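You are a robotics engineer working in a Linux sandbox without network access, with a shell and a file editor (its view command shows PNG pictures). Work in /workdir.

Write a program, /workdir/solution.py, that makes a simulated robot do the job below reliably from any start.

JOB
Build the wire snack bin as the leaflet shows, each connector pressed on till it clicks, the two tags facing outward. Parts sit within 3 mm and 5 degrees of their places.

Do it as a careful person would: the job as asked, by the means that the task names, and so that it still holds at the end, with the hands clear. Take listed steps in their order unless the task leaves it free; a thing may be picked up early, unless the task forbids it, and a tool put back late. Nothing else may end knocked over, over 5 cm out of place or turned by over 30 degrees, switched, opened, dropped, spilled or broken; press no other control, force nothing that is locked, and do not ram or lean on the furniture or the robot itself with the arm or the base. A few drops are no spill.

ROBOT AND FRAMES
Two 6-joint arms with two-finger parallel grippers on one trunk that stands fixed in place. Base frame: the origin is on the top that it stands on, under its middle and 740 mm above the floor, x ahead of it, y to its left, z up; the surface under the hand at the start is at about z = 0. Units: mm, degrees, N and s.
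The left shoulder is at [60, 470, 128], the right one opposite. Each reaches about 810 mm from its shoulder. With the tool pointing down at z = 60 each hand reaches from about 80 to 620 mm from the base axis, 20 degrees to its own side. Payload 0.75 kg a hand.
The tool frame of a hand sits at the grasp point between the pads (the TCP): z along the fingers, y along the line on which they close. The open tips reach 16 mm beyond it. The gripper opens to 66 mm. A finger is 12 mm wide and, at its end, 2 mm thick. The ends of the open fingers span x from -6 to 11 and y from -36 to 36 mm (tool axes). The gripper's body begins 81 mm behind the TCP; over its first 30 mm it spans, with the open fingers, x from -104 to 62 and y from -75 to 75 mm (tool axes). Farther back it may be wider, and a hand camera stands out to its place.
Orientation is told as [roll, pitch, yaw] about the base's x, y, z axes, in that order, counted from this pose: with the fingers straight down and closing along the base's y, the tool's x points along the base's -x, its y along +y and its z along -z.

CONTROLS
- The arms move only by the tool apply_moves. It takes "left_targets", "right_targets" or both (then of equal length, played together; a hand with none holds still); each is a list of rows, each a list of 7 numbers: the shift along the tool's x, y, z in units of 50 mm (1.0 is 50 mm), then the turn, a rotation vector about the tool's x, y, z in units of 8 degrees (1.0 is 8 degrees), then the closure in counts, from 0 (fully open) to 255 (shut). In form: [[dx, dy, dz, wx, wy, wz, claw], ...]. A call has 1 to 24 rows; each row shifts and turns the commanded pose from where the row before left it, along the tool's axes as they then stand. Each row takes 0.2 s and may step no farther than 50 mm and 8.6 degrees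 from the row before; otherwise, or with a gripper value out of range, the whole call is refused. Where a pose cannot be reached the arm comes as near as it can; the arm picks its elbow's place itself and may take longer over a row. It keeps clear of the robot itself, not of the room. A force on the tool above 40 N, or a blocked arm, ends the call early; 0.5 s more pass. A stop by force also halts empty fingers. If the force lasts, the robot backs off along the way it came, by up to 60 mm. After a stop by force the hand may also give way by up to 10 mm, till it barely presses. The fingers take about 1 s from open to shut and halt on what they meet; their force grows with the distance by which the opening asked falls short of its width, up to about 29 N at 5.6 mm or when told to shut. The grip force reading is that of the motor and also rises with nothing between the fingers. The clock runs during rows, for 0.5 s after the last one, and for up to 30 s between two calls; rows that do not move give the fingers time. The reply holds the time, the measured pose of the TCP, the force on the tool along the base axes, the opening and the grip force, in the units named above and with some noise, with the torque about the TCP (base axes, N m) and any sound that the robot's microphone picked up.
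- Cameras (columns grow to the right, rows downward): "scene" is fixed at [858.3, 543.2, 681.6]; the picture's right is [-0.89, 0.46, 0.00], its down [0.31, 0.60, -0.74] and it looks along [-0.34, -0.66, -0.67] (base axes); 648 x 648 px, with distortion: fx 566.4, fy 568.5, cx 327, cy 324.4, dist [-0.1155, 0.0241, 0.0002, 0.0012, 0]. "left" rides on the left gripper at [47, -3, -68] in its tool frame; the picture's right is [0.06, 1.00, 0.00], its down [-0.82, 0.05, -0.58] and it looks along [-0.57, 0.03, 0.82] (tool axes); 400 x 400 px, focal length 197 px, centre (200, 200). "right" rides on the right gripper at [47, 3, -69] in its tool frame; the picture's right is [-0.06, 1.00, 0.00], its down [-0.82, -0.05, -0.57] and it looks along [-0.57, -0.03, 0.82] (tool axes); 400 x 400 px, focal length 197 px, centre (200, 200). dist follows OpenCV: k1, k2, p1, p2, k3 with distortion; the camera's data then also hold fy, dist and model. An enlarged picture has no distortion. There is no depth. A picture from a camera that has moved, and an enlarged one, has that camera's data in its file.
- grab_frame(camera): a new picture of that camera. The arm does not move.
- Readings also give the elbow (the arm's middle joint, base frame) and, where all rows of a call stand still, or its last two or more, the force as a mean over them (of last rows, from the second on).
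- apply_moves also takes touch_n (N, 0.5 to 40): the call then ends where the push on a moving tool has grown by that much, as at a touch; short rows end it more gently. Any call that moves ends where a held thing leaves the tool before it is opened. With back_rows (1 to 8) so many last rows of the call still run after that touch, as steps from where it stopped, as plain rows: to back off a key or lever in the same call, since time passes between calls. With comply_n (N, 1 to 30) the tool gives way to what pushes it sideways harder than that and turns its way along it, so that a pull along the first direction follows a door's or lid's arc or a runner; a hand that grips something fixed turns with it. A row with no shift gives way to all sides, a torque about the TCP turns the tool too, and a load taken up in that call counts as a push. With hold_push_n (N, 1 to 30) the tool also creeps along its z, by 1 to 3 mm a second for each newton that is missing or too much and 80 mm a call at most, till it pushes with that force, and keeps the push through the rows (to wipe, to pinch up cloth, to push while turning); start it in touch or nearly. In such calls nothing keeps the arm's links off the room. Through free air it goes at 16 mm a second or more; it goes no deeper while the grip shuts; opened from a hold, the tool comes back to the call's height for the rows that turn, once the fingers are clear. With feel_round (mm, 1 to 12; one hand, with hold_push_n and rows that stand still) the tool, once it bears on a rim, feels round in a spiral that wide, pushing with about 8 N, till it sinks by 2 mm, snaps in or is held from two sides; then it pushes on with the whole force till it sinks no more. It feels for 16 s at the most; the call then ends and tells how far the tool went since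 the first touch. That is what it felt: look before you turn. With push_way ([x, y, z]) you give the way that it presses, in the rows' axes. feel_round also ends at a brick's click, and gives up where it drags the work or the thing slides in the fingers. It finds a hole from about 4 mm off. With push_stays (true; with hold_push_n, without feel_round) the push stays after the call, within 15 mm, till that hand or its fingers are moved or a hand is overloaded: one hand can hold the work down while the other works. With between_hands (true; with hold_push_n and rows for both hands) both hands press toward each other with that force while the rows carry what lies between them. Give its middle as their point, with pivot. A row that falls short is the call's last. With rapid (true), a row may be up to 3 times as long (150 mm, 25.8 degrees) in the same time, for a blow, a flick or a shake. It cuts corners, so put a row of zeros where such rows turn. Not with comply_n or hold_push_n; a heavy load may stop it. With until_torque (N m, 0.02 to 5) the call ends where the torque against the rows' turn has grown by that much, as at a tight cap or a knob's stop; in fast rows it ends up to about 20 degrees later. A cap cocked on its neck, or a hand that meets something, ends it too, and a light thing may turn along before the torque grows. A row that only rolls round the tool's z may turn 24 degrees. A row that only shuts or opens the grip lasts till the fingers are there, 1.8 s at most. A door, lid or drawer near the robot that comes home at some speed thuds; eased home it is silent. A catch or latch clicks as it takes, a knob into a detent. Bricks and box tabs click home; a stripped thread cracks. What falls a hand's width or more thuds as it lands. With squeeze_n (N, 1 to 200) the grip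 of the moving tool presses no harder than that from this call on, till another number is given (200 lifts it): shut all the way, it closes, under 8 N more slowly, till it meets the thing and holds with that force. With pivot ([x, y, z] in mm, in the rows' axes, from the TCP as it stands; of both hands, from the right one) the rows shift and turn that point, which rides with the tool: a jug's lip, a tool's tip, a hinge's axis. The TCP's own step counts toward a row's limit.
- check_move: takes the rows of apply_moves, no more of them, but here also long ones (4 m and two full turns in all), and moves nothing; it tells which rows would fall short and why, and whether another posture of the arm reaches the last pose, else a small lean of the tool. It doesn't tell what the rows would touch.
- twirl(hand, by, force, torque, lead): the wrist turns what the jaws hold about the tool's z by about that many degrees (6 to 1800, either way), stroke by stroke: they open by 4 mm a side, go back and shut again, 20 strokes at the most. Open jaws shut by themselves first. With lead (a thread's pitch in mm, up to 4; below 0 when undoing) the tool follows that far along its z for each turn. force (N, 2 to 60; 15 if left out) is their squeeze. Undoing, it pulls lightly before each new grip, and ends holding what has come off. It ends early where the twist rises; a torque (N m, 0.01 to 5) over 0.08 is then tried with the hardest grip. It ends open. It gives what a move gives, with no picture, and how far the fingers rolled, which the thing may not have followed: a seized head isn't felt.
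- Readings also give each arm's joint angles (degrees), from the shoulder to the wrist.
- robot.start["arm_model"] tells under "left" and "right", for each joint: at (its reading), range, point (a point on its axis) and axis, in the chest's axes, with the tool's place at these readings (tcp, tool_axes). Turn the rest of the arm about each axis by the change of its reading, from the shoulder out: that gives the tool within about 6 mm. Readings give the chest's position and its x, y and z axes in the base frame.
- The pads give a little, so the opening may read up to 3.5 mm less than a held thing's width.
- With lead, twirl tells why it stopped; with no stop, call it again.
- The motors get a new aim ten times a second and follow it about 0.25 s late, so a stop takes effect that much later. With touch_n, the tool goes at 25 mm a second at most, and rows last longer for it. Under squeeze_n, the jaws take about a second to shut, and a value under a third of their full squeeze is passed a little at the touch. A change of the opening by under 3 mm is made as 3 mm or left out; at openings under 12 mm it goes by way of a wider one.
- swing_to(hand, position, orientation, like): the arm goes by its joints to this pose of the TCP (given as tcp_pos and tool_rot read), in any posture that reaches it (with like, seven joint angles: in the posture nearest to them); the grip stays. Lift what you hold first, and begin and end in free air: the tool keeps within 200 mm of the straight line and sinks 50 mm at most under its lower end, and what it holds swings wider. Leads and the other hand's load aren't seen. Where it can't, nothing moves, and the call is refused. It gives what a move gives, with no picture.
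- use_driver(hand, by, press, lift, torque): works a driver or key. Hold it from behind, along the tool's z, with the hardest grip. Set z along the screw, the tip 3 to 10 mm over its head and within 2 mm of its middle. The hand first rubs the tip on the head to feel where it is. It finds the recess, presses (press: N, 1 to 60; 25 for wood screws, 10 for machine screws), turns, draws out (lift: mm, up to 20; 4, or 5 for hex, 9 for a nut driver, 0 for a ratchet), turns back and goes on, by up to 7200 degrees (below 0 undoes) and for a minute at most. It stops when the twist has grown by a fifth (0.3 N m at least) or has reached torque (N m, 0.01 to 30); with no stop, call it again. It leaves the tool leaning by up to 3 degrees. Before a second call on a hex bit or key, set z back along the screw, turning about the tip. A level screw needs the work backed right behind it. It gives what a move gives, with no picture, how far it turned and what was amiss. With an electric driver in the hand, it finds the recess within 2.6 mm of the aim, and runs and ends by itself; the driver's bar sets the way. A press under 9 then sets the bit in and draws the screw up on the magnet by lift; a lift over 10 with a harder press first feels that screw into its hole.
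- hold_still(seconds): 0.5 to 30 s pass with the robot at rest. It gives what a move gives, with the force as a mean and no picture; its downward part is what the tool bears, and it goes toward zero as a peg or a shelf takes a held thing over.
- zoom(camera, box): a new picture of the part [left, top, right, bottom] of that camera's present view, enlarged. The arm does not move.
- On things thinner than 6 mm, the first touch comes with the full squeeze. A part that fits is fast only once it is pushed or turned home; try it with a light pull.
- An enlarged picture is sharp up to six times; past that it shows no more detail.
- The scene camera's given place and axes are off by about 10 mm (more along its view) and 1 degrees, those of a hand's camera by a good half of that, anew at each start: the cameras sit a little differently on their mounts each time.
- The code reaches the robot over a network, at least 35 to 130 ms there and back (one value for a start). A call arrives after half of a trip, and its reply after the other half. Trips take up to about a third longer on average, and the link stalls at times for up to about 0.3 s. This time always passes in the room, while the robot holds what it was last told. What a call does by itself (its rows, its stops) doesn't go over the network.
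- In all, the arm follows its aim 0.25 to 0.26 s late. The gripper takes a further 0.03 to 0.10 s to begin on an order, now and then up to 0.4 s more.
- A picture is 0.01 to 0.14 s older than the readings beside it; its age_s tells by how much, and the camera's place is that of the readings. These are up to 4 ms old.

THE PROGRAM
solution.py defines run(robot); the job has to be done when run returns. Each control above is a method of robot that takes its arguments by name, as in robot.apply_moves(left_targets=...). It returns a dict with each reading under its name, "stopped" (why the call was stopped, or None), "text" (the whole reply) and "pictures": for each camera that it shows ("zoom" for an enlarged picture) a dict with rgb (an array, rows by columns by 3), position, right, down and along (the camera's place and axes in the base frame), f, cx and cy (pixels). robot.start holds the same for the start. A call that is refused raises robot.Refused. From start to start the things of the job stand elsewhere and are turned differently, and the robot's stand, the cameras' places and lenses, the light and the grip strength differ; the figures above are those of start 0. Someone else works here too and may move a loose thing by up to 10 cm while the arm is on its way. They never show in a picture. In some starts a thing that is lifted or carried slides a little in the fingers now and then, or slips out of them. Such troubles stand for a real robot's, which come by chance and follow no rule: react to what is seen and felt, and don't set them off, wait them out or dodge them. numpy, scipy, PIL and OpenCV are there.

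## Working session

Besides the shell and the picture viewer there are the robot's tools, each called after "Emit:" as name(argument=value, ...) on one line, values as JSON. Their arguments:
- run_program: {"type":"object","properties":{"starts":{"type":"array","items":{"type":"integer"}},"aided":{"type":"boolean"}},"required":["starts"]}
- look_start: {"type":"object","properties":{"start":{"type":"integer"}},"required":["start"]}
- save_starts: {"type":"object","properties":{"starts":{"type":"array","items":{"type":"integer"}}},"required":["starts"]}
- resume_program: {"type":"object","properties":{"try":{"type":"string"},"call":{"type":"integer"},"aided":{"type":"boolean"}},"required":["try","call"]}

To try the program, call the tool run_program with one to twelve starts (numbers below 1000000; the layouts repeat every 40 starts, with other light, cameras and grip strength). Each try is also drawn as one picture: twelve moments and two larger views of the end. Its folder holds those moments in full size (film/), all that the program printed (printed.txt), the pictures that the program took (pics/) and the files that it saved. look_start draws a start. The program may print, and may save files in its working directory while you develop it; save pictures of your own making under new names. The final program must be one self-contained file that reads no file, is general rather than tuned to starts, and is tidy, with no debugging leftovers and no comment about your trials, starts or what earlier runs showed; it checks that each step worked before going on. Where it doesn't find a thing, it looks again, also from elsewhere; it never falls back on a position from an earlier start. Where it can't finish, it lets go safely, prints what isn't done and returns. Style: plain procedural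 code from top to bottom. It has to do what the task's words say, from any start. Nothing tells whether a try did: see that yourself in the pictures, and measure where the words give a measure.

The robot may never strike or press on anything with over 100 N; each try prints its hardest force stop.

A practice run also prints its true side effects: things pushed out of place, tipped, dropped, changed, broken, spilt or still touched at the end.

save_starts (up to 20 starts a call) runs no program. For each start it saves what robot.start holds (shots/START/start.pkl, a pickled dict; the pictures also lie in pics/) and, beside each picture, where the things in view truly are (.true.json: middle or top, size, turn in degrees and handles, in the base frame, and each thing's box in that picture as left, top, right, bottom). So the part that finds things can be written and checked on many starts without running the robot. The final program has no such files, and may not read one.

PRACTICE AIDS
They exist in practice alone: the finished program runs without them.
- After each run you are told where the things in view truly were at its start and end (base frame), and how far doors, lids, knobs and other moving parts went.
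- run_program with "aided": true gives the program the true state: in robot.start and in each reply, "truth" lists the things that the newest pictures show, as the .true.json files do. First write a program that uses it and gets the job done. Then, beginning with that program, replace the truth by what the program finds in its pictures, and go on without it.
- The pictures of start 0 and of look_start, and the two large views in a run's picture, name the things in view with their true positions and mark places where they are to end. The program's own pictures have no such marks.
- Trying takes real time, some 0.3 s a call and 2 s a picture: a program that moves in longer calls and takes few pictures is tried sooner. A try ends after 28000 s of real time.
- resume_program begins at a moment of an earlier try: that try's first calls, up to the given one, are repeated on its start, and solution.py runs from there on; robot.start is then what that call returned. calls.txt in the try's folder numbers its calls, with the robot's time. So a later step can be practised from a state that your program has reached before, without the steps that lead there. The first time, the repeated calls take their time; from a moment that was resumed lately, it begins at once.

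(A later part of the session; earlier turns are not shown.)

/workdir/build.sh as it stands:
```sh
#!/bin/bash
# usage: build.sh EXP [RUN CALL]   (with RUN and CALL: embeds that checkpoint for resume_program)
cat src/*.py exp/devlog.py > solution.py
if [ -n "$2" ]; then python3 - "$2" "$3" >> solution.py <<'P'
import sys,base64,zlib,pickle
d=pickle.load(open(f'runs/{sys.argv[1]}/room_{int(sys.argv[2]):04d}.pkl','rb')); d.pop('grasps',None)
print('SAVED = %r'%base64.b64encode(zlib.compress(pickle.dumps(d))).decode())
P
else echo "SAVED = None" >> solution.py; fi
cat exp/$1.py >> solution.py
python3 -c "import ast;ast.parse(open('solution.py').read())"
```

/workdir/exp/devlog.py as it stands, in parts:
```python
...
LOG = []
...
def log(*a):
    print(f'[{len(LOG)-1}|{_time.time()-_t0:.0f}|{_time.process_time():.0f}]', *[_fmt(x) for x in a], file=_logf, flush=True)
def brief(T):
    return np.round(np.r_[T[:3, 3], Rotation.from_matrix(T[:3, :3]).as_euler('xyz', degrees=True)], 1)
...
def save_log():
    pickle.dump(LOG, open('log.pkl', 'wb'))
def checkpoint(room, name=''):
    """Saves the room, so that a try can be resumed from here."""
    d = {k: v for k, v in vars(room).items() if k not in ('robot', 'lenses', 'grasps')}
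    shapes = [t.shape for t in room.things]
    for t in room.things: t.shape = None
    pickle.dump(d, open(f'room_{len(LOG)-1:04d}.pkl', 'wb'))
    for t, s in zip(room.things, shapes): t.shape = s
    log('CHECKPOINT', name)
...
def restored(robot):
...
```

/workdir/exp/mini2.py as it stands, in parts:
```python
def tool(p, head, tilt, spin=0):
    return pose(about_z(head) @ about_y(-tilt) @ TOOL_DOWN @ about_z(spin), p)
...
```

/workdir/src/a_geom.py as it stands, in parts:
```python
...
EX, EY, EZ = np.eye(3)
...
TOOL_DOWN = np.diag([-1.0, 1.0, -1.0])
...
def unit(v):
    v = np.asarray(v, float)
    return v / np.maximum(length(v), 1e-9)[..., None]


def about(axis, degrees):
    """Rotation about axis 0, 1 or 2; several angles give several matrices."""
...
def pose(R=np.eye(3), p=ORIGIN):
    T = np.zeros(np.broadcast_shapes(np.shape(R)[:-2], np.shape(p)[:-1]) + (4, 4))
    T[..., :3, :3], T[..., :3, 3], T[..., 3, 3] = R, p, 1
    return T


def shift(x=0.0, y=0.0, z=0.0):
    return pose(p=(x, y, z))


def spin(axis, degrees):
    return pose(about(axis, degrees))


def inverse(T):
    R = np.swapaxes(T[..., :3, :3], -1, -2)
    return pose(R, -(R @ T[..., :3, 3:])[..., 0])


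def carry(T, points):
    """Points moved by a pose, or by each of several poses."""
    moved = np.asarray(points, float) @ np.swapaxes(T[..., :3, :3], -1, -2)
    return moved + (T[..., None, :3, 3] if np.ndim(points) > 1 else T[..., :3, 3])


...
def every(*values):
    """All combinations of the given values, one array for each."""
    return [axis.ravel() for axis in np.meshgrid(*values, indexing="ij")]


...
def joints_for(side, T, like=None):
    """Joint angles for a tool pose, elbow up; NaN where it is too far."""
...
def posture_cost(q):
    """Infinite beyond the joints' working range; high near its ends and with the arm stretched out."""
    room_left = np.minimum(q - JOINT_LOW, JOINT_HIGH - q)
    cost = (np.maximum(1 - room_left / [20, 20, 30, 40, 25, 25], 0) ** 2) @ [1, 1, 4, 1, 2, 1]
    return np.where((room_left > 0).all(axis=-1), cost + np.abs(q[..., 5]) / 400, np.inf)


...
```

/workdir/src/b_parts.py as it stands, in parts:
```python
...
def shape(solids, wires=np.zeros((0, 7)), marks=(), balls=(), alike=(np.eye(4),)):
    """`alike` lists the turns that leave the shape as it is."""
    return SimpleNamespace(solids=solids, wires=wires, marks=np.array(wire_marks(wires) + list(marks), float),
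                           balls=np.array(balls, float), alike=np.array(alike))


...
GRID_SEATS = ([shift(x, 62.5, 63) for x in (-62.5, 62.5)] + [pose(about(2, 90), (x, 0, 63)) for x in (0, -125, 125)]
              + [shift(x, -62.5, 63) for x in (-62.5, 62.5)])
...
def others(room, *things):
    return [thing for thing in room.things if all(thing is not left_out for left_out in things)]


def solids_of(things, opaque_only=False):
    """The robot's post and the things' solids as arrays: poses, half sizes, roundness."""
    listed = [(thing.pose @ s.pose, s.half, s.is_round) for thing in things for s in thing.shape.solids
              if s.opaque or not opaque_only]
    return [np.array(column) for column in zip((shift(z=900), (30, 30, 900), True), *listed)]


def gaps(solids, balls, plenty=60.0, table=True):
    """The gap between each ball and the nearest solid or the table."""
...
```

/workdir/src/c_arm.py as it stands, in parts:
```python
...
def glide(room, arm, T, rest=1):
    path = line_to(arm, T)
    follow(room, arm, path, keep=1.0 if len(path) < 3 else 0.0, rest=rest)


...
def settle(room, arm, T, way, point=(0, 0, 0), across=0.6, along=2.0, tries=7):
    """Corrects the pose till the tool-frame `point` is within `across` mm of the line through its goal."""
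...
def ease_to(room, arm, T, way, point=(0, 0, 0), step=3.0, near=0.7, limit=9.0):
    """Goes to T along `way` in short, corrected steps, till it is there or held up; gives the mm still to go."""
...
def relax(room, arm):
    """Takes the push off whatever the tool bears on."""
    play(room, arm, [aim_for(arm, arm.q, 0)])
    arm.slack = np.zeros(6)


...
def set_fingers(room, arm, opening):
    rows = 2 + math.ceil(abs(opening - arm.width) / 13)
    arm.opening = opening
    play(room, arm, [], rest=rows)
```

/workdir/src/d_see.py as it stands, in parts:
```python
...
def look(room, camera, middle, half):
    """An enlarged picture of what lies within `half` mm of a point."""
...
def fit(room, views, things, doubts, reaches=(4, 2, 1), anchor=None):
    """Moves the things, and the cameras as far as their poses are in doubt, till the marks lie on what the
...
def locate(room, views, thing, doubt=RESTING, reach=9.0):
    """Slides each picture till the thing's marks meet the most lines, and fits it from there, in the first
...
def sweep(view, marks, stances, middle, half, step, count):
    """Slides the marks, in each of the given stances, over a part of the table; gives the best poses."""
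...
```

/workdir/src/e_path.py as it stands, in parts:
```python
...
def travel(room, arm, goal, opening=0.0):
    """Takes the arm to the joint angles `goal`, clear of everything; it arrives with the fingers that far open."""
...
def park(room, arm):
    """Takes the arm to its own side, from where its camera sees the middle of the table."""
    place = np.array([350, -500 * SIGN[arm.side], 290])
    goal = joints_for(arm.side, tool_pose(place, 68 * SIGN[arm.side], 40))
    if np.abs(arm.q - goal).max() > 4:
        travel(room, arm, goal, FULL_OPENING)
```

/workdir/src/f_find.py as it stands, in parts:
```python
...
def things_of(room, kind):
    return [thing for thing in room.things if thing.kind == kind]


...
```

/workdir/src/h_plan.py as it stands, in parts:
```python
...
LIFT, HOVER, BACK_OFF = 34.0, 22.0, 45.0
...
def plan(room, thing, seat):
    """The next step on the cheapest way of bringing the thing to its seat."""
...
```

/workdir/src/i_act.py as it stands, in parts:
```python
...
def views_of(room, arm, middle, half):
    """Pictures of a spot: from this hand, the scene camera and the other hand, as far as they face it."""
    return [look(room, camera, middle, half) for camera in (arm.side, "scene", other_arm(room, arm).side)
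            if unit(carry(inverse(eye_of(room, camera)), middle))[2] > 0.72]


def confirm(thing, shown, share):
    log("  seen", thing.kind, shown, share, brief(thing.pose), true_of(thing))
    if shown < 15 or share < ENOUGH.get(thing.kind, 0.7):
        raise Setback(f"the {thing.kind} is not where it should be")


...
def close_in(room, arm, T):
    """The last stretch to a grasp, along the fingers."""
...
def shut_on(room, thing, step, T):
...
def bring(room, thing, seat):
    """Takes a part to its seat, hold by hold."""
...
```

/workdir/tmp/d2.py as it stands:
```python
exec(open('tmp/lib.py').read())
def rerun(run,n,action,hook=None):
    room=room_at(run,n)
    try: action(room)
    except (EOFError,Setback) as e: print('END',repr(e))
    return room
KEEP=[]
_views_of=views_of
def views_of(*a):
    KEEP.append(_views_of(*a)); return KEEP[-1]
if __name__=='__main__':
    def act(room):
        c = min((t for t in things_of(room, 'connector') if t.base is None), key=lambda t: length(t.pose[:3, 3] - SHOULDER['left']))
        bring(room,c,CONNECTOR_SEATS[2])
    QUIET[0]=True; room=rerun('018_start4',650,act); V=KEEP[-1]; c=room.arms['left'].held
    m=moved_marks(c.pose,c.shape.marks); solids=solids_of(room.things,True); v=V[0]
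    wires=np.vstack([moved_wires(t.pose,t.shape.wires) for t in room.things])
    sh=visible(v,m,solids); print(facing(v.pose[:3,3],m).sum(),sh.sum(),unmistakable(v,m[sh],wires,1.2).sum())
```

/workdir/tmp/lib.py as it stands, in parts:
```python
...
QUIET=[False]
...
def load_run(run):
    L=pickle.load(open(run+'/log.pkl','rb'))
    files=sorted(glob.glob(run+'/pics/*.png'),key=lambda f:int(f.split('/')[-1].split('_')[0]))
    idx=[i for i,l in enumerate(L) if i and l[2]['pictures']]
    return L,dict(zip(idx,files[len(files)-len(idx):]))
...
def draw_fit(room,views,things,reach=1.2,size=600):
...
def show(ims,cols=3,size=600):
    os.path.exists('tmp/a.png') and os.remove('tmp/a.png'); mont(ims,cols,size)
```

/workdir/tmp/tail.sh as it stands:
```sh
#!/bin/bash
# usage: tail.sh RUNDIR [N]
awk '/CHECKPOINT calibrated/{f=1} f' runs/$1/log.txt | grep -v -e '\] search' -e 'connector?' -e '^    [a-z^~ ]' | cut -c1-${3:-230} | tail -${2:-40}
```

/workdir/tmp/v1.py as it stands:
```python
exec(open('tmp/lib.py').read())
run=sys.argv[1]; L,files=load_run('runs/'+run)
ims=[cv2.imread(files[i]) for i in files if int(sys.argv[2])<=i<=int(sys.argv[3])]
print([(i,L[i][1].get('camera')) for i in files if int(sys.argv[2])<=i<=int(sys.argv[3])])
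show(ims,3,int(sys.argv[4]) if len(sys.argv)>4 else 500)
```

```bash
cd /workdir && tmp/tail.sh 019_start7 48 200 | head -22; cat > tmp/d3.py <<'E'
exec(open('tmp/d2.py').read().split("if __name__")[0])
def act(room):
    for seat in GRID_SEATS[sum(t.base is room.floor for t in things_of(room, 'grid')):]:
        bring(room, max((t for t in things_of(room, 'grid') if t.base is room.rack), key=lambda t: t.pose[0, 3]), seat)
_g=gauge; IMS=[]
def gauge(room,arm,views,also=()):
    _g(room,arm,views,also)
    if room.robot.at==int(sys.argv[3]): IMS.extend(draw_fit(room,views,[arm.held,*also],size=660)); raise EOFError
QUIET[0]=True
room=rerun(sys.argv[1],int(sys.argv[2]),act); show(IMS,3,660)
E
python3 tmp/d3.py 019_start7 300 308
```

```text
[244|393|29]   seen rack 431 0.96 [484.0, -196.5, -2.2, 0.3, 0.1, -0.5] None
[244|393|29]   seen grid 93 0.97 [484.2, -197.3, 65.4, 0.1, -0.3, 89.4] ['off', [6.2, -0.3, -1.6], 'yaw', 89.42, 89.0, 'tilt', 0.31, 0]
[253|400|29]   shut 2.9 for 2.9 [-0.6, -0.1, -0.9]
[256|403|29] plan grid cost 2.88 checked 4 of 8 [['right', 23, [-1.6, -0.0, 63.2, 180.0, 15.0, 180.0]], ['left', 105, [61.6, 0.0, -3.2, 0.0, -60.0, 0.0]], [601.3, 92.0, 62.9, -179.9, -0.2, 108.0]]
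[256|403|29] STEP hand over grid right
[256|403|29] travel right 1 spare 3.0 goal [55.1, 10.3, 69.3, -8.0, 50.8, -23.2] [397.3, -23.2, 338.9, -146.6, 39.9, -87.1]
[260|407|29]   seen grid 230 0.95 [428.0, -1.6, 289.3, -28.0, -26.1, 84.0] ['off', [7.0, -1.6, -0.7], 'yaw', 83.95, 84.0, 'tilt', 37.59, 37]
[260|407|29]   grip change [-0.2, -0.4, -1.0, 0.1, 0.2, 0.1] [[0.1, 0.0, -0.0, -0.0, 0.0, -0.0], [-3.1, 1.8, -0.4, -0.0, -0.0, -0.0], [0.4, 0.7, 0.2, -0.1, 0.1, 0.0]]
[260|407|29] travel left 1 spare 19.18 goal [22.0, 29.0, 70.8, 91.2, 87.8, 55.2] [450.6, 96.9, 313.2, -88.0, -65.0, 158.6]
[264|414|29]   seen grid 116 0.97 [428.0, -2.4, 292.1, -28.4, -26.4, 84.2] ['off', [7.0, -2.4, -0.9], 'yaw', 84.24, 84.0, 'tilt', 38.01, 38]
[264|414|29]   grip change [-1.3, 0.0, -0.6, -0.1, 0.1, 0.3] [[0.0, 0.0, 0.0, 0.0, 0.0, 0.0], [-1.6, 0.9, -1.1, -0.1, -0.2, -0.1], [0.5, -0.0, -0.0, -0.0, 0.0, -0.0]]
[270|421|29]   shut 2.7 for 2.9 [-0.4, 0.2, 0.1]
[274|425|29] travel right 1 spare 8.67 goal [-31.6, -14.3, 102.5, 39.7, 97.5, -96.3] [350.0, -500.0, 290.0, -180.0, 40.0, -112.0]
[276|432|30] plan grid cost 1.18 checked 1 of 8 [['left', 105, [61.4, -0.0, -3.4, 0.0, -60.0, 0.0]], [601.3, 92.0, 62.9, -179.9, -0.2, 108.0]]
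[276|432|30] STEP fit grid left
[276|432|30] travel left 2 spare 10.57 goal [15.5, 39.8, 71.6, 67.8, 51.1, -94.0] [611.9, 167.3, 110.6, -179.8, 59.8, 108.2]
[281|440|30]   seen floor 425 0.99 [482.3, 53.0, 0.2, -0.2, -0.0, -161.9] ['off', [4.3, 1.0, -9.8], 'yaw', -161.87, -162.0, 'tilt', 0.24, 0]
[281|440|30]   seen grid 108 0.86 [630.8, 118.7, 100.9, 178.7, -1.0, 109.0] ['off', [4.8, 4.7, -1.1], 'yaw', 109.05, 109.0, 'tilt', 178.35, 178]
[281|440|30]   grip change [7.0, 3.0, 3.8, -0.9, 0.4, -1.2] [[-0.1, -0.0, 0.0, 0.0, 0.0, 0.0], [0.1, -0.9, -1.8, -0.0, -0.0, -0.1], [1.7, 0.5, -0.3, 0.1, -0.0, -0.0]]
[288|448|30]   seen floor 463 0.87 [482.6, 53.4, 0.5, -0.3, -0.0, -161.9] ['off', [4.6, 1.4, -9.5], 'yaw', -161.88, -162.0, 'tilt', 0.3, 0]
[288|448|30]   seen grid 101 0.91 [601.6, 92.1, 84.8, -179.8, -0.4, 108.3] ['off', [5.6, 6.1, -1.2], 'yaw', 108.25, 108.0, 'tilt', 179.58, 180]
[288|448|30]   grip change [0.6, 0.7, 0.1, -0.0, 0.1, -0.1] [[-0.0, -0.1, 0.1, 0.0, 0.0, 0.0], [0.9, 0.4, -1.6, 0.0, -0.0, -0.1], [1.2, 1.1, 0.6, 0.1, 0.0, -0.1]]
END EOFError()
```

View /workdir/tmp/a.png

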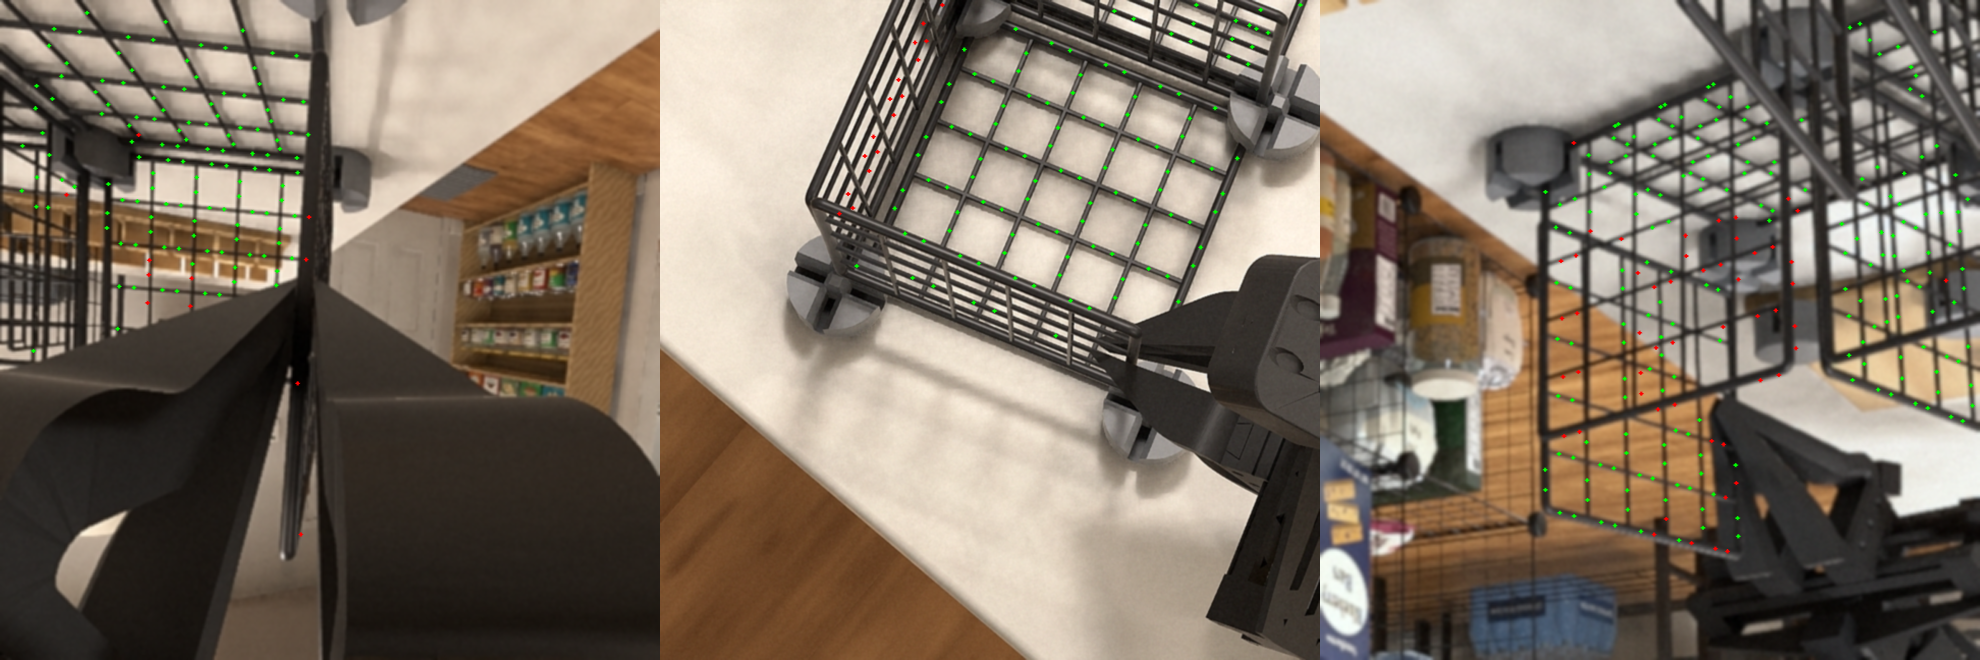

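```bash
cd /workdir && python3 - <<'E'
import pickle,numpy as np
L=pickle.load(open('runs/019_start15/log.pkl','rb'))
for i in range(554,575):
    n,k,r=L[i]; print(i,n,len(k.get('left_targets',[])),r.get('time'),r.get('left_tcp_pos'),r.get('left_tool_rot'),r.get('left_ft_force'),r.get('left_mean force'),r.get('left_wrist_torque'),r.get('left_joint angles'))
print([t for t in L[554][2]['truth'] if 'conn' in t['name'] and t['centre'][2]>100])
print([t for t in L[574][2]['truth'] if 'conn' in t['name'] and t['centre'][2]>100] if L[574][2].get('truth') else None)
L=pickle.load(open('runs/018_start4/log.pkl','rb'))
for i in range(552,567):
    n,k,r=L[i]; print(i,n,len(k.get('left_targets',[])),r.get('time'),r.get('left_tcp_pos'),r.get('left_tool_rot'),r.get('left_ft_force'),r.get('left_mean force'),r.get('left_wrist_torque'))
E
grep -E "push|seated|snap" runs/018_start4/log.txt | tail -24 | cut -c1-120; ls runs/019_start15/film
```

```text
554 zoom 0 None None None None None None None
555 apply_moves 2 709.9 [557.2, 203.9, 156.8] [6.5, -17.1, -35.7] [-0.1, -0.1, 1.6] None [0.07, 0.08, 0.04] [29.8, 30.5, 0.0, 61.4, -5.0, 70.6, -4.0]
556 apply_moves 2 711.0 [554.7, 204.5, 149.4] [6.4, -16.9, -36.1] [5.0, -2.1, -0.2] None [0.05, 0.05, 0.02] [29.8, 30.2, 0.0, 63.3, -4.8, 69.1, -4.3]
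557 apply_moves 2 712.0 [554.8, 204.4, 149.6] [6.4, -17.0, -36.1] [-0.6, 0.9, -0.7] None [0.02, -0.06, -0.02] [29.8, 30.1, 0.0, 63.3, -4.8, 69.1, -4.3]
558 apply_moves 2 713.0 [555.1, 203.8, 156.4] [6.2, -17.0, -35.9] [-3.6, 1.8, -1.1] None [0.03, -0.11, 0.0] [29.8, 30.2, 0.0, 62.0, -4.7, 70.4, -4.3]
559 apply_moves 2 714.1 [556.0, 203.7, 153.9] [6.7, -17.2, -36.1] [-0.3, -0.1, 0.7] None [0.02, 0.07, 0.03] [29.9, 30.2, 0.0, 62.5, -5.2, 69.6, -4.1]
560 apply_moves 2 715.1 [554.3, 204.3, 149.8] [6.5, -16.7, -36.0] [0.3, -1.0, 0.7] None [0.07, 0.09, 0.01] [29.9, 30.2, 0.0, 63.2, -5.0, 69.5, -4.1]
561 apply_moves 2 716.1 [554.8, 202.9, 148.1] [6.3, -17.1, -36.4] [0.9, -0.4, 1.6] None [0.04, 0.04, 0.03] [29.9, 30.2, 0.0, 63.4, -4.7, 68.8, -4.6]
562 apply_moves 2 717.2 [554.8, 203.5, 144.0] [6.2, -16.7, -36.2] [-2.0, 1.1, 0.9] None [-0.03, -0.05, -0.02] [29.8, 30.6, 0.0, 63.6, -4.6, 68.7, -4.5]
563 apply_moves 2 718.2 [555.3, 203.2, 143.9] [6.3, -16.9, -36.3] [3.4, -1.2, 2.6] None [-0.01, 0.09, 0.01] [29.9, 30.5, 0.0, 63.8, -4.7, 68.3, -4.5]
564 apply_moves 3 719.5 [555.5, 202.9, 143.5] [6.3, -17.4, -36.0] [2.8, -2.4, 5.2] [2.84, -2.04, 5.88] [0.04, 0.09, 0.03] [29.9, 30.2, 0.0, 64.4, -4.8, 67.6, -4.1]
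565 apply_moves 3 720.7 [555.2, 203.3, 143.4] [6.4, -17.2, -36.1] [-1.0, 0.3, 6.8] [-0.08, -0.18, 6.3] [-0.09, -0.02, -0.01] [29.9, 30.2, 0.0, 64.4, -5.0, 67.8, -4.1]
566 apply_moves 3 721.9 [554.4, 204.4, 141.8] [6.4, -16.4, -36.1] [-1.9, 0.9, 10.2] [-1.58, 0.89, 10.96] [-0.06, 0.0, -0.02] [29.9, 30.6, 0.0, 63.9, -4.9, 68.6, -4.2]
567 apply_moves 3 723.1 [554.2, 206.3, 141.5] [6.6, -16.5, -36.4] [-0.7, 0.4, 16.5] [1.56, -0.17, 17.37] [-0.06, -0.02, -0.03] [29.7, 30.2, 0.0, 64.7, -5.0, 68.1, -4.6]
568 apply_moves 3 724.4 [556.1, 207.2, 141.1] [6.5, -17.0, -36.3] [1.8, -1.3, 24.3] [2.56, -1.01, 24.19] [0.07, 0.2, -0.03] [29.5, 30.1, 0.0, 65.0, -4.9, 67.4, -4.7]
569 apply_moves 3 725.6 [556.6, 208.3, 141.0] [6.5, -16.9, -36.2] [-2.2, 3.7, 21.1] [-0.05, 0.6, 22.68] [-0.08, 0.0, -0.04] [29.4, 30.2, 0.0, 64.9, -4.8, 67.5, -4.8]
570 apply_moves 3 726.8 [557.2, 210.2, 140.7] [6.4, -16.8, -36.1] [-2.4, 2.4, 26.2] [1.61, -0.41, 29.84] [-0.1, 0.04, -0.02] [29.1, 30.2, 0.0, 65.0, -4.7, 67.6, -4.9]
571 apply_moves 3 728.1 [557.1, 210.7, 140.7] [6.4, -16.7, -36.0] [-2.3, 1.3, 26.9] [-2.37, 1.82, 26.85] [-0.1, 0.05, 0.0] [29.1, 30.2, 0.0, 64.9, -4.7, 67.7, -4.9]
572 apply_moves 3 729.3 [556.9, 211.2, 140.5] [6.3, -16.6, -36.0] [-0.5, 0.5, 35.1] [0.31, 0.86, 33.2] [-0.1, 0.09, -0.03] [29.0, 30.2, 0.0, 64.9, -4.7, 67.7, -4.9]
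573 apply_moves 3 730.4 [557.1, 210.2, 141.6] [6.4, -17.1, -36.1] [1.2, -1.3, 4.3] [-0.33, -1.62, 40.58] [-0.04, 0.07, 0.03] [29.1, 30.0, 0.0, 65.1, -4.7, 67.3, -4.9]
574 swing_to 0 731.2 [556.9, 209.7, 141.8] [6.3, -17.1, -36.1] [1.2, -1.7, 2.1] None [0.02, -0.02, -0.01] [29.2, 30.0, 0.0, 65.1, -4.6, 67.3, -4.9]
[{'name': 'slotted connector', 'centre': [555.0, 208.0, 117.0], 'size': [36.0, 36.0, 20.0], 'yaw': -166.0, 'tilt': 0, 'foot_top_z': [107.0, 127.0]}]
[{'name': 'slotted connector', 'centre': [557.0, 212.0, 115.0], 'size': [36.0, 36.0, 20.0], 'yaw': -167.0, 'tilt': 7, 'foot_top_z': [102.0, 128.0]}]
552 zoom 0 None None None None None None
553 apply_moves 3 666.2 [569.3, 244.5, 158.5] [0.5, -17.6, -18.9] [1.4, 0.2, 1.6] None [0.05, 0.1, -0.02]
554 apply_moves 2 667.2 [569.0, 244.5, 152.0] [0.6, -17.6, -19.0] [2.8, -1.1, 0.9] None [0.05, 0.07, 0.0]
555 apply_moves 2 668.2 [567.8, 245.1, 145.8] [0.6, -17.3, -19.2] [2.8, 0.1, 0.9] None [0.05, 0.12, 0.02]
556 apply_moves 2 669.3 [568.7, 244.4, 144.8] [0.6, -17.7, -19.2] [0.4, -1.3, 0.6] None [0.08, 0.14, 0.01]
557 apply_moves 2 670.3 [568.8, 244.3, 144.4] [0.7, -17.7, -19.4] [1.8, -0.3, 7.6] None [0.04, 0.17, 0.01]
558 apply_moves 2 671.3 [569.0, 244.2, 144.1] [0.8, -17.9, -19.4] [-3.5, 1.6, 8.8] None [-0.01, 0.06, 0.0]
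559 apply_moves 2 672.3 [568.7, 244.3, 144.0] [0.8, -17.9, -19.4] [3.2, 0.0, 12.0] None [0.08, 0.12, -0.03]
560 apply_moves 3 673.5 [568.9, 244.3, 144.2] [0.4, -17.9, -19.3] [-3.3, 1.2, 6.5] [-4.1, 1.47, 6.81] [0.01, -0.02, -0.01]
561 apply_moves 3 674.8 [568.4, 244.9, 143.9] [0.6, -17.4, -19.3] [-1.5, 1.2, 10.7] [-1.51, 0.11, 10.02] [-0.06, -0.06, 0.02]
562 apply_moves 3 676.0 [568.4, 245.1, 143.8] [0.6, -17.4, -19.0] [2.8, -1.8, 17.8] [2.19, -1.06, 17.2] [0.04, 0.1, -0.03]
563 apply_moves 3 677.2 [568.1, 245.4, 143.4] [0.5, -17.3, -19.2] [-0.2, 0.2, 18.2] [-1.04, 0.52, 17.81] [0.02, 0.09, -0.07]
564 apply_moves 3 678.4 [568.2, 245.4, 142.5] [0.6, -17.3, -19.2] [3.1, -1.2, 25.4] [3.1, -1.79, 23.21] [0.0, 0.13, 0.02]
565 apply_moves 3 679.6 [568.2, 245.0, 143.3] [0.6, -17.3, -19.2] [2.0, 0.4, -0.5] None [-0.01, -0.03, 0.0]
566 apply_moves 3 680.8 [567.9, 244.7, 175.1] [0.6, -17.2, -19.2] [-0.3, 0.4, -1.6] None [-0.06, -0.07, 0.03]
[168|283|33]   seated [0.1, 0.2, -0.5] 0.48
[212|339|36]   seated [0.1, 0.1, 0.4] 0.45
[266|408|39]   seated [0.2, 0.9, -0.3] 0.37
[327|475|41]   seated [0.3, 0.4, -0.2] 0.3
[403|565|43]   seated [-0.0, 0.3, 0.3] 0.29
[477|657|45]   seated [-0.1, 0.5, 0.7] 0.29
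[548|735|48]   seated [0.2, 0.5, 0.6] 2.04
[552|738|48]   seated [0.5, 0.4, 0.9] 1.32
[560|749|48]   push 10 [-4.1, 1.5, 6.8] [-0.6, 0.2, -1.9]
[561|752|48]   push 14 [-1.5, 0.1, 10.0] [0.0, -0.5, -1.6]
[562|754|48]   push 17 [2.2, -1.1, 17.2] [0.0, -0.7, -1.5]
[563|757|48]   push 20 [-1.0, 0.5, 17.8] [0.4, -1.0, -1.1]
[564|760|48]   TEXT apply_moves ['heard: snap']
[564|760|48]   push 23 [3.1, -1.8, 23.2] [0.3, -1.0, -0.2]
[569|766|48]   seated [0.4, 0.3, -0.2] 1.02
[623|822|50]   seated [-0.2, 1.1, -0.4] 2.63
[627|825|50]   seated [0.1, 1.4, 0.1] 1.32
[636|831|50]   push 10 [2.4, -1.5, 1.0] [1.9, -1.6, -2.7]
[637|832|50]   push 14 [3.1, -2.6, 8.3] [2.1, -1.7, -2.2]
[638|834|50]   push 17 [1.8, -1.6, 12.4] [2.0, -1.5, -2.0]
[639|836|50]   push 20 [1.4, -0.5, 16.3] [2.5, -2.2, -1.2]
[640|839|50]   TEXT apply_moves ['heard: snap']
[640|839|50]   push 23 [1.3, -0.9, 20.5] [2.3, -2.4, -0.7]
[645|842|50]   seated [0.1, 1.1, -0.4] 2.16
00_0s.png
01_30s.png
02_73s.png
03_98s.png
04_134s.png
05_189s.png
06_236s.png
07_324s.png
08_404s.png
09_499s.png
10_685s.png
11_731s.png
```

View /workdir/runs/019_start15/film.png

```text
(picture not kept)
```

```bash
cd /workdir && cat > exp/e12.py <<'E'

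def truth_near(room, kind, p):
    look(room, 'scene', np.array(p, float), 120)
    ts = [t for t in LOG[-1][2]['truth'] if kind in t['name']]
    t = min(ts, key=lambda t: np.linalg.norm(np.array(t['centre']) - p))
    log('   TRUTH', t['centre'], 'yaw', t['yaw'], 'tilt', t['tilt'], {s: (a.width, np.round(a.force, 1).tolist(), brief(a.tool)) for s, a in room.arms.items() if s == 'right'})
    return t

def flat_grid(room, g, p):
    t = truth_near(room, 'grid', p)
    v = look(room, 'scene', np.array(t['centre'], float), 120)
    best = (-1, None)
    for T in sweep(v, g.shape.marks, [shift(z=2) @ spin(2, a) @ spin(0, 90) for a in range(0, 90, 2)], np.array(t['centre'], float), (20, 20), 2, 2):
        g.pose = T
        n, share = fit(room, [v], [g], [(8, .5, 8, .5, 5, .5)], (5, 3, 1.5))[0]
        log('flat?', n, share, brief(g.pose))
        if n * share > best[0]: best = (n * share, g.pose)
    g.pose = best[1]

def flat_pick(room, arm, g, local, opening):
    """Tool straight down; its y along the grid's z (or x), tip at the grid's point local."""
    best = (np.inf, None)
    for a in g.shape.alike:
        P = g.pose @ a
        if P[2, 1] < 0: continue
        for flip in (1, -1):
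            y = P[:3, 2] * flip * [1, 1, 0]; y = unit(y); z = -EZ
            T = pose(np.array([np.cross(y, z), y, z]).T, carry(P, local) * [1, 1, 0] + 16 * EZ)
            c = posture_cost(joints_for(arm.side, T))
            if c < best[0]: best = (c, T, a)
    _, T, a = best
    travel(room, arm, joints_for(arm.side, shift(z=45) @ T), opening)
    views = views_of(room, arm, g.pose[:3, 3], 100)
    before = g.pose
    log(locate(room, views, g, (6, 3, 6, 2, 4, 2)), brief(g.pose))
    T = shift(*(g.pose[:3, 3] - before[:3, 3])) @ T
    glide(room, arm, shift(z=14) @ T); settle(room, arm, shift(z=9) @ T, -EZ, (0, 0, 16), across=1.0)
    left = ease_to(room, arm, shift(z=-4) @ T, -EZ, step=2.5, limit=4)
    log('touch', left, brief(arm.tool), arm.force)
    relax(room, arm)
    look(room, arm.side, carry(arm.tool, (0, 0, 16)), 40)
    set_fingers(room, arm, 0)
    truth_near(room, 'grid', g.pose[:3, 3])
    look(room, arm.side, carry(arm.tool, (0, 0, 16)), 40)
    for h in (10, 25, 60, 40):
        glide(room, arm, shift(z=h) @ arm.tool)
        t = truth_near(room, 'grid', arm.tool[:3, 3])
    room.robot.hold_still(seconds=10)
    t = truth_near(room, 'grid', arm.tool[:3, 3])
    glide(room, arm, arm.tool @ spin(0, 30)); truth_near(room, 'grid', arm.tool[:3, 3])
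    glide(room, arm, arm.tool @ spin(0, -30)); truth_near(room, 'grid', arm.tool[:3, 3])
    glide(room, arm, shift(z=8 + (112 if t['tilt'] < 45 or t['tilt'] > 135 else 0)) @ T)
    set_fingers(room, arm, opening)
    glide(room, arm, shift(z=60) @ arm.tool)
    park(room, arm)

def run(robot):
    try:
        room = restored(robot)
        g = max((t for t in things_of(room, 'grid') if t.base is room.rack), key=lambda t: t.pose[0, 3])
        step = plan(room, g, GRID_SEATS[0]); arm = step.arm
        travel(room, arm, joints_for(arm.side, g.pose @ step.tool @ shift(z=-BACK_OFF)), step.opening)
        views = views_of(room, arm, g.pose[:3, 3], 100)
        confirm(room.rack, *locate(room, views, room.rack))
        T = g.pose @ step.tool
        close_in(room, arm, T)
        truth_near(room, 'grid', g.pose[:3, 3]); look(room, arm.side, carry(arm.tool, (0, 0, 10)), 30)
        shut_on(room, g, step, T)
        truth_near(room, 'grid', g.pose[:3, 3]); look(room, arm.side, carry(arm.tool, (0, 0, 10)), 30)
        for _ in range(5):
            glide(room, arm, shift(z=8) @ arm.tool); truth_near(room, 'grid', g.pose[:3, 3]); look(room, arm.side, carry(arm.tool, (0, 0, 10)), 30)
        room.robot.hold_still(seconds=5); truth_near(room, 'grid', g.pose[:3, 3])
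        glide(room, arm, shift(z=110) @ arm.tool); truth_near(room, 'grid', g.pose[:3, 3])
        arm.grip = inverse(pose(TOOL_DOWN, (0, 0, 62.5)))
        x, y = every(range(300, 560, 20), range(-560, -100, 20))
        spots = np.c_[x, y, np.full(len(x), 10), 0 * x]
        gap = gaps(solids_of(others(room, g)), spots, 150, False)
        spot = spots[np.argmax(np.minimum(gap, 130) - 0.2 * np.abs(x - 450) - 0.05 * np.abs(y + 300)), :3]
        log('spot', spot, gap.max())
        R = about(2, 90) @ about(0, -35) @ TOOL_DOWN
        T = pose(R, spot * [1, 1, 0] + (0, 0, 125) + 50 * np.array([-R[0, 2], -R[1, 2], 0]) / 0.57)
        travel(room, arm, joints_for(arm.side, T))
        glide(room, arm, shift(z=-18) @ T); truth_near(room, 'grid', g.pose[:3, 3])
        arm.held = None; set_fingers(room, arm, 60); glide(room, arm, arm.tool @ shift(z=-50))
        park(room, arm)
        flat_grid(room, g, spot); checkpoint(room, 'flat')
        flat_pick(room, arm, g, (0, 0, 0), 42)
        flat_grid(room, g, spot)
        flat_pick(room, arm, g, (0, 0, 56), 22)
    except Exception:
        log(_tb.format_exc())
    finally:
        save_log()
E
./build.sh e12 019_start11 63; sed -n 60,66p runs/019_start11/calls.txt
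```

```text
60 161.1 s apply_moves
61 161.2 s zoom
62 164.6 s zoom
63 164.8 s zoom
64 172.4 s apply_moves
65 172.5 s zoom
66 172.6 s zoom
```

Emit:
resume_program(try="019_start11", call=63, aided=true)

```text
start 11: the program ran to its end; ended at 193 s after 36 calls; force stops 0; side effects: wire grid1 is still touched; picture: runs/020_start11/film.png
truly, at the start (base frame, mm): wire bin floor middle [469.0, 41.0, 10.0], turned -17.0 degrees; wire grid middle [590.0, -186.0, 67.0], turned 106.0 degrees; wire grid middle [555.0, -196.0, 67.0], turned 106.0 degrees; wire grid middle [519.0, -207.0, 67.0], turned 106.0 degrees; wire grid middle [483.0, -217.0, 67.0], turned 106.0 degrees; wire grid middle [448.0, -227.0, 67.0], turned 106.0 degrees; wire grid middle [412.0, -237.0, 67.0], turned 106.0 degrees; wire grid middle [377.0, -247.0, 67.0], turned 106.0 degrees; sweet tag middle [375.0, 355.0, 36.0], turned 90.0 degrees; salty tag middle [358.0, 210.0, 11.0], turned -46.0 degrees; slotted connector middle [529.0, 209.0, 16.0], turned 91.0 degrees; slotted connector middle [614.0, 385.0, 16.0], turned 107.0 degrees; slotted connector middle [505.0, 270.0, 19.0], turned 140.0 degrees; slotted connector middle [506.0, 366.0, 19.0], turned -157.0 degrees; slotted connector middle [441.0, 283.0, 19.0], turned -137.0 degrees; slotted connector middle [419.0, 354.0, 19.0], turned -129.0 degrees
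truly, at the end (base frame, mm): wire bin floor middle [469.0, 41.0, 10.0], turned -17.0 degrees; wire grid middle [615.0, -181.0, 118.0], turned 106.0 degrees; wire grid middle [555.0, -196.0, 67.0], turned 106.0 degrees; wire grid middle [519.0, -206.0, 67.0], turned 106.0 degrees; wire grid middle [484.0, -217.0, 67.0], turned 106.0 degrees; wire grid middle [448.0, -227.0, 67.0], turned 106.0 degrees; wire grid middle [413.0, -237.0, 67.0], turned 106.0 degrees; wire grid middle [377.0, -247.0, 67.0], turned 106.0 degrees; sweet tag middle [375.0, 355.0, 36.0], turned 90.0 degrees; salty tag middle [358.0, 210.0, 11.0], turned -46.0 degrees; slotted connector middle [529.0, 209.0, 16.0], turned 91.0 degrees; slotted connector middle [614.0, 385.0, 16.0], turned 107.0 degrees; slotted connector middle [505.0, 270.0, 19.0], turned 140.0 degrees; slotted connector middle [506.0, 366.0, 19.0], turned -157.0 degrees; slotted connector middle [441.0, 283.0, 19.0], turned -137.0 degrees; slotted connector middle [419.0, 354.0, 19.0], turned -129.0 degrees
```

```bash
cd /workdir && cut -c1-220 runs/020_start11/log.txt; ls runs/020_start11/pics | head -50 | tr '\n' ' '; python3 tmp/v1.py 020_start11 10 36 330 2>&1 | tail -1; python3 - <<'E'
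exec(open('tmp/lib.py').read())
L,files=load_run('runs/020_start11')
idx=[i for i in files if L[i][1].get('camera')=='right'][-7:]
print(idx); show([cv2.imread(files[i]) for i in idx],4,450)
E
```

```text
[3|122|0] CHECKPOINT calibrated (restored)
[3|124|2] plan grid cost 4.62 checked 4 of 9 [[594.2, -183.8, 67.1, -0.1, 0.0, 106.1], ['right', 61, [0.0, 3.1, 61.7, 152.0, 0.0, 0.0]], [515.1, -34.3, 62.9, -0.0, -0.1, 163.6]]
[3|124|3] travel right 1 spare 2.05 goal [31.1, 27.5, 66.7, -8.2, 58.8, 107.6] [570.7, -190.5, 168.5, 151.9, 0.0, 106.1]
[7|131|3]   seen rack 159 0.96 [487.6, -213.7, 0.1, 0.0, -0.0, 16.0] None
[15|137|3]    TRUTH [590.0, -186.0, 67.0] yaw 106.0 tilt 0 {'right': (21.6, [0.7, 0.5, 0.4], array([ 5.919e+02, -1.836e+02,  1.293e+02,  1.518e+02, -2.000e-01,
        1.060e+02]))}
[17|140|3]   shut 3.9 for 2.9 [-1.2, -0.4, 0.6]
[18|141|3]    TRUTH [591.0, -186.0, 67.0] yaw 106.0 tilt 1 {'right': (3.9, [1.1, 0.9, 3.7], array([ 5.926e+02, -1.837e+02,  1.283e+02,  1.516e+02, -2.000e-01,
        1.061e+02]))}
[21|143|3]    TRUTH [590.0, -187.0, 69.0] yaw 106.0 tilt 0 {'right': (3.6, [1.0, 1.8, -2.6], array([ 590.8, -184.9,  130.5,  152.3,   -0. ,  105.9]))}
[24|147|3]    TRUTH [590.0, -188.0, 80.0] yaw 106.0 tilt 1 {'right': (3.6, [-0.1, 0.5, -1.4], array([ 5.906e+02, -1.851e+02,  1.404e+02,  1.522e+02,  1.000e-01,
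        1.060e+02]))}
[27|149|3]    TRUTH [614.0, -181.0, 97.0] yaw 106.0 tilt 27 {'right': (3.0, [0.9, 0.7, -2.1], array([ 5.913e+02, -1.847e+02,  1.510e+02,  1.521e+02,  1.000e-01,
        1.061e+02]))}
[30|151|3]    TRUTH [614.0, -181.0, 105.0] yaw 106.0 tilt 27 {'right': (3.0, [0.2, 0.9, -2.7], array([ 5.914e+02, -1.850e+02,  1.594e+02,  1.519e+02,  1.000e-01,
        1.060e+02]))}
[33|153|3]    TRUTH [614.0, -181.0, 115.0] yaw 106.0 tilt 27 {'right': (3.0, [2.3, 0.6, -2.7], array([ 5.917e+02, -1.848e+02,  1.687e+02,  1.519e+02,  1.000e-01,
        1.060e+02]))}
[36|159|3]    TRUTH [615.0, -181.0, 118.0] yaw 106.0 tilt 27 {'right': (3.0, [2.3, 0.6, -2.7], array([ 5.917e+02, -1.848e+02,  1.687e+02,  1.519e+02,  1.000e-01,
        1.060e+02]))}
[36|159|3] Traceback (most recent call last):
  File "solution.py", line 1821, in run
    glide(room, arm, shift(z=110) @ arm.tool); truth_near(room, 'grid', g.pose[:3, 3])
    ~~~~~^^^^^^^^^^^^^^^^^^^^^^^^^^^^^^^^^^^^
  File "solution.py", line 483, in glide
    path = line_to(arm, T)
  File "solution.py", line 478, in line_to
    raise Setback(f"the {arm.side} arm cannot reach that far")
<run_path>.Setback: the right arm cannot reach that far

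085_zoom.json 085_zoom.png 086_scene.json 086_scene.png 087_left.json 087_left.png 088_right.json 088_right.png 090_zoom.json 090_zoom.png 091_zoom.json 091_zoom.png 092_zoom.json 092_zoom.png 101_zoom.json 101_zoom.png 102_zoom.json 102_zoom.png 104_zoom.json 104_zoom.png 105_zoom.json 105_zoom.png 107_zoom.json 107_zoom.png 108_zoom.json 108_zoom.png 111_zoom.json 111_zoom.png 112_zoom.json 112_zoom.png 114_zoom.json 114_zoom.png 115_zoom.json 115_zoom.png 117_zoom.json 117_zoom.png 118_zoom.json 118_zoom.png 120_zoom.json 120_zoom.png 121_zoom.json 121_zoom.png 123_zoom.json 123_zoom.png [(15, 'scene'), (16, 'right'), (18, 'scene'), (19, 'right'), (21, 'scene'), (22, 'right'), (24, 'scene'), (25, 'right'), (27, 'scene'), (28, 'right'), (30, 'scene'), (31, 'right'), (33, 'scene'), (34, 'right'), (36, 'scene')]
[16, 19, 22, 25, 28, 31, 34]
```

View /workdir/tmp/a.png

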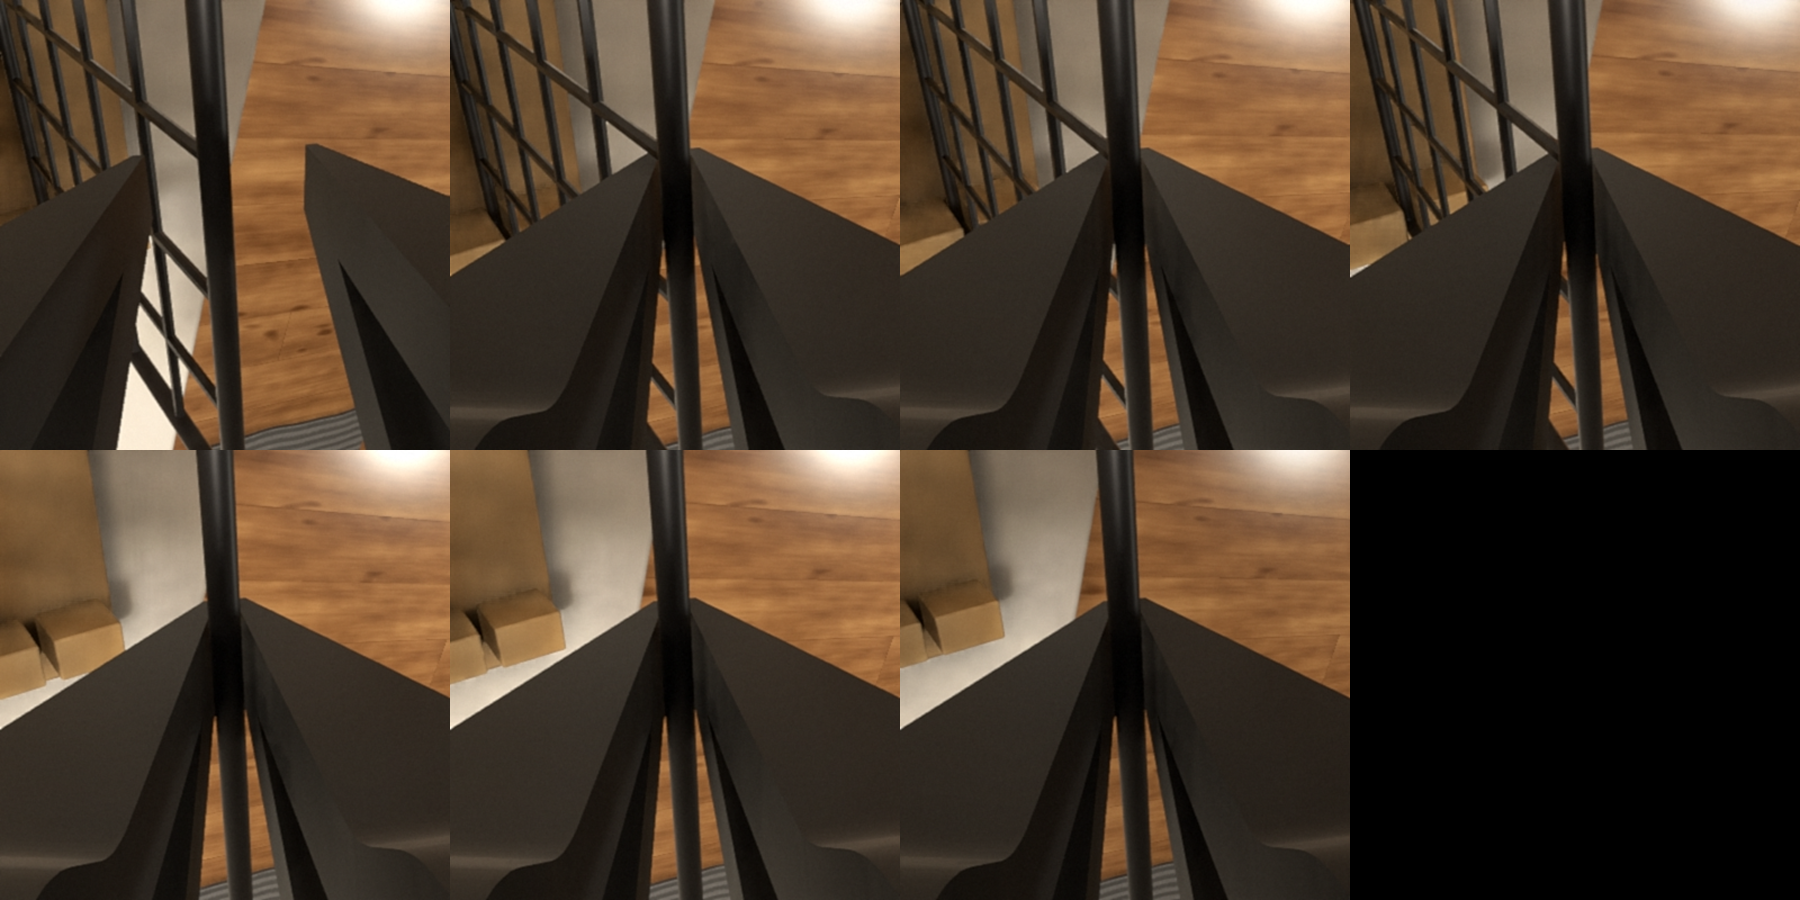

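```bash
cd /workdir && python3 - <<'E'
s=open('exp/e12.py').read()
a=s.index("        truth_near(room, 'grid', g.pose[:3, 3]); look(room, arm.side, carry(arm.tool, (0, 0, 10)), 30)\n        shut_on")
b=s.index("        arm.grip = inverse(pose(TOOL_DOWN")
s=s[:a]+"        shut_on(room, g, step, T)\n        for _ in range(3): glide(room, arm, shift(z=12) @ arm.tool)\n"+s[b:]
s=s.replace("brief(a.tool)) for s, a","brief(a.tool).tolist()) for s, a")
open('exp/e12.py','w').write(s)
E
./build.sh e12 019_start11 63
```

```text
(no output)
```

Emit:
resume_program(try="019_start11", call=63, aided=true)

```text
start 11: the program ran to its end; ended at 199 s after 26 calls; force stops 0; side effects: none; picture: runs/021_start11/film.png
truly, at the start (base frame, mm): wire bin floor middle [469.0, 41.0, 10.0], turned -17.0 degrees; wire grid middle [590.0, -186.0, 67.0], turned 106.0 degrees; wire grid middle [555.0, -196.0, 67.0], turned 106.0 degrees; wire grid middle [519.0, -207.0, 67.0], turned 106.0 degrees; wire grid middle [483.0, -217.0, 67.0], turned 106.0 degrees; wire grid middle [448.0, -227.0, 67.0], turned 106.0 degrees; wire grid middle [412.0, -237.0, 67.0], turned 106.0 degrees; wire grid middle [377.0, -247.0, 67.0], turned 106.0 degrees; sweet tag middle [375.0, 355.0, 36.0], turned 90.0 degrees; salty tag middle [358.0, 210.0, 11.0], turned -46.0 degrees; slotted connector middle [529.0, 209.0, 16.0], turned 91.0 degrees; slotted connector middle [614.0, 385.0, 16.0], turned 107.0 degrees; slotted connector middle [505.0, 270.0, 19.0], turned 140.0 degrees; slotted connector middle [506.0, 366.0, 19.0], turned -157.0 degrees; slotted connector middle [441.0, 283.0, 19.0], turned -137.0 degrees; slotted connector middle [419.0, 354.0, 19.0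], turned -129.0 degrees
truly, at the end (base frame, mm): wire bin floor middle [469.0, 41.0, 10.0], turned -17.0 degrees; wire grid middle [239.0, -525.0, 2.0], turned -96.0 degrees; wire grid middle [555.0, -196.0, 67.0], turned 106.0 degrees; wire grid middle [519.0, -206.0, 67.0], turned 106.0 degrees; wire grid middle [484.0, -217.0, 67.0], turned 106.0 degrees; wire grid middle [448.0, -227.0, 67.0], turned 106.0 degrees; wire grid middle [412.0, -237.0, 67.0], turned 106.0 degrees; wire grid middle [377.0, -247.0, 67.0], turned 106.0 degrees; sweet tag middle [375.0, 355.0, 36.0], turned 90.0 degrees; salty tag middle [358.0, 210.0, 11.0], turned -46.0 degrees; slotted connector middle [529.0, 209.0, 16.0], turned 91.0 degrees; slotted connector middle [614.0, 385.0, 16.0], turned 107.0 degrees; slotted connector middle [505.0, 270.0, 19.0], turned 140.0 degrees; slotted connector middle [506.0, 366.0, 19.0], turned -157.0 degrees; slotted connector middle [441.0, 283.0, 19.0], turned -137.0 degrees; slotted connector middle [419.0, 354.0, 19.0], turned -129.0 degrees
```

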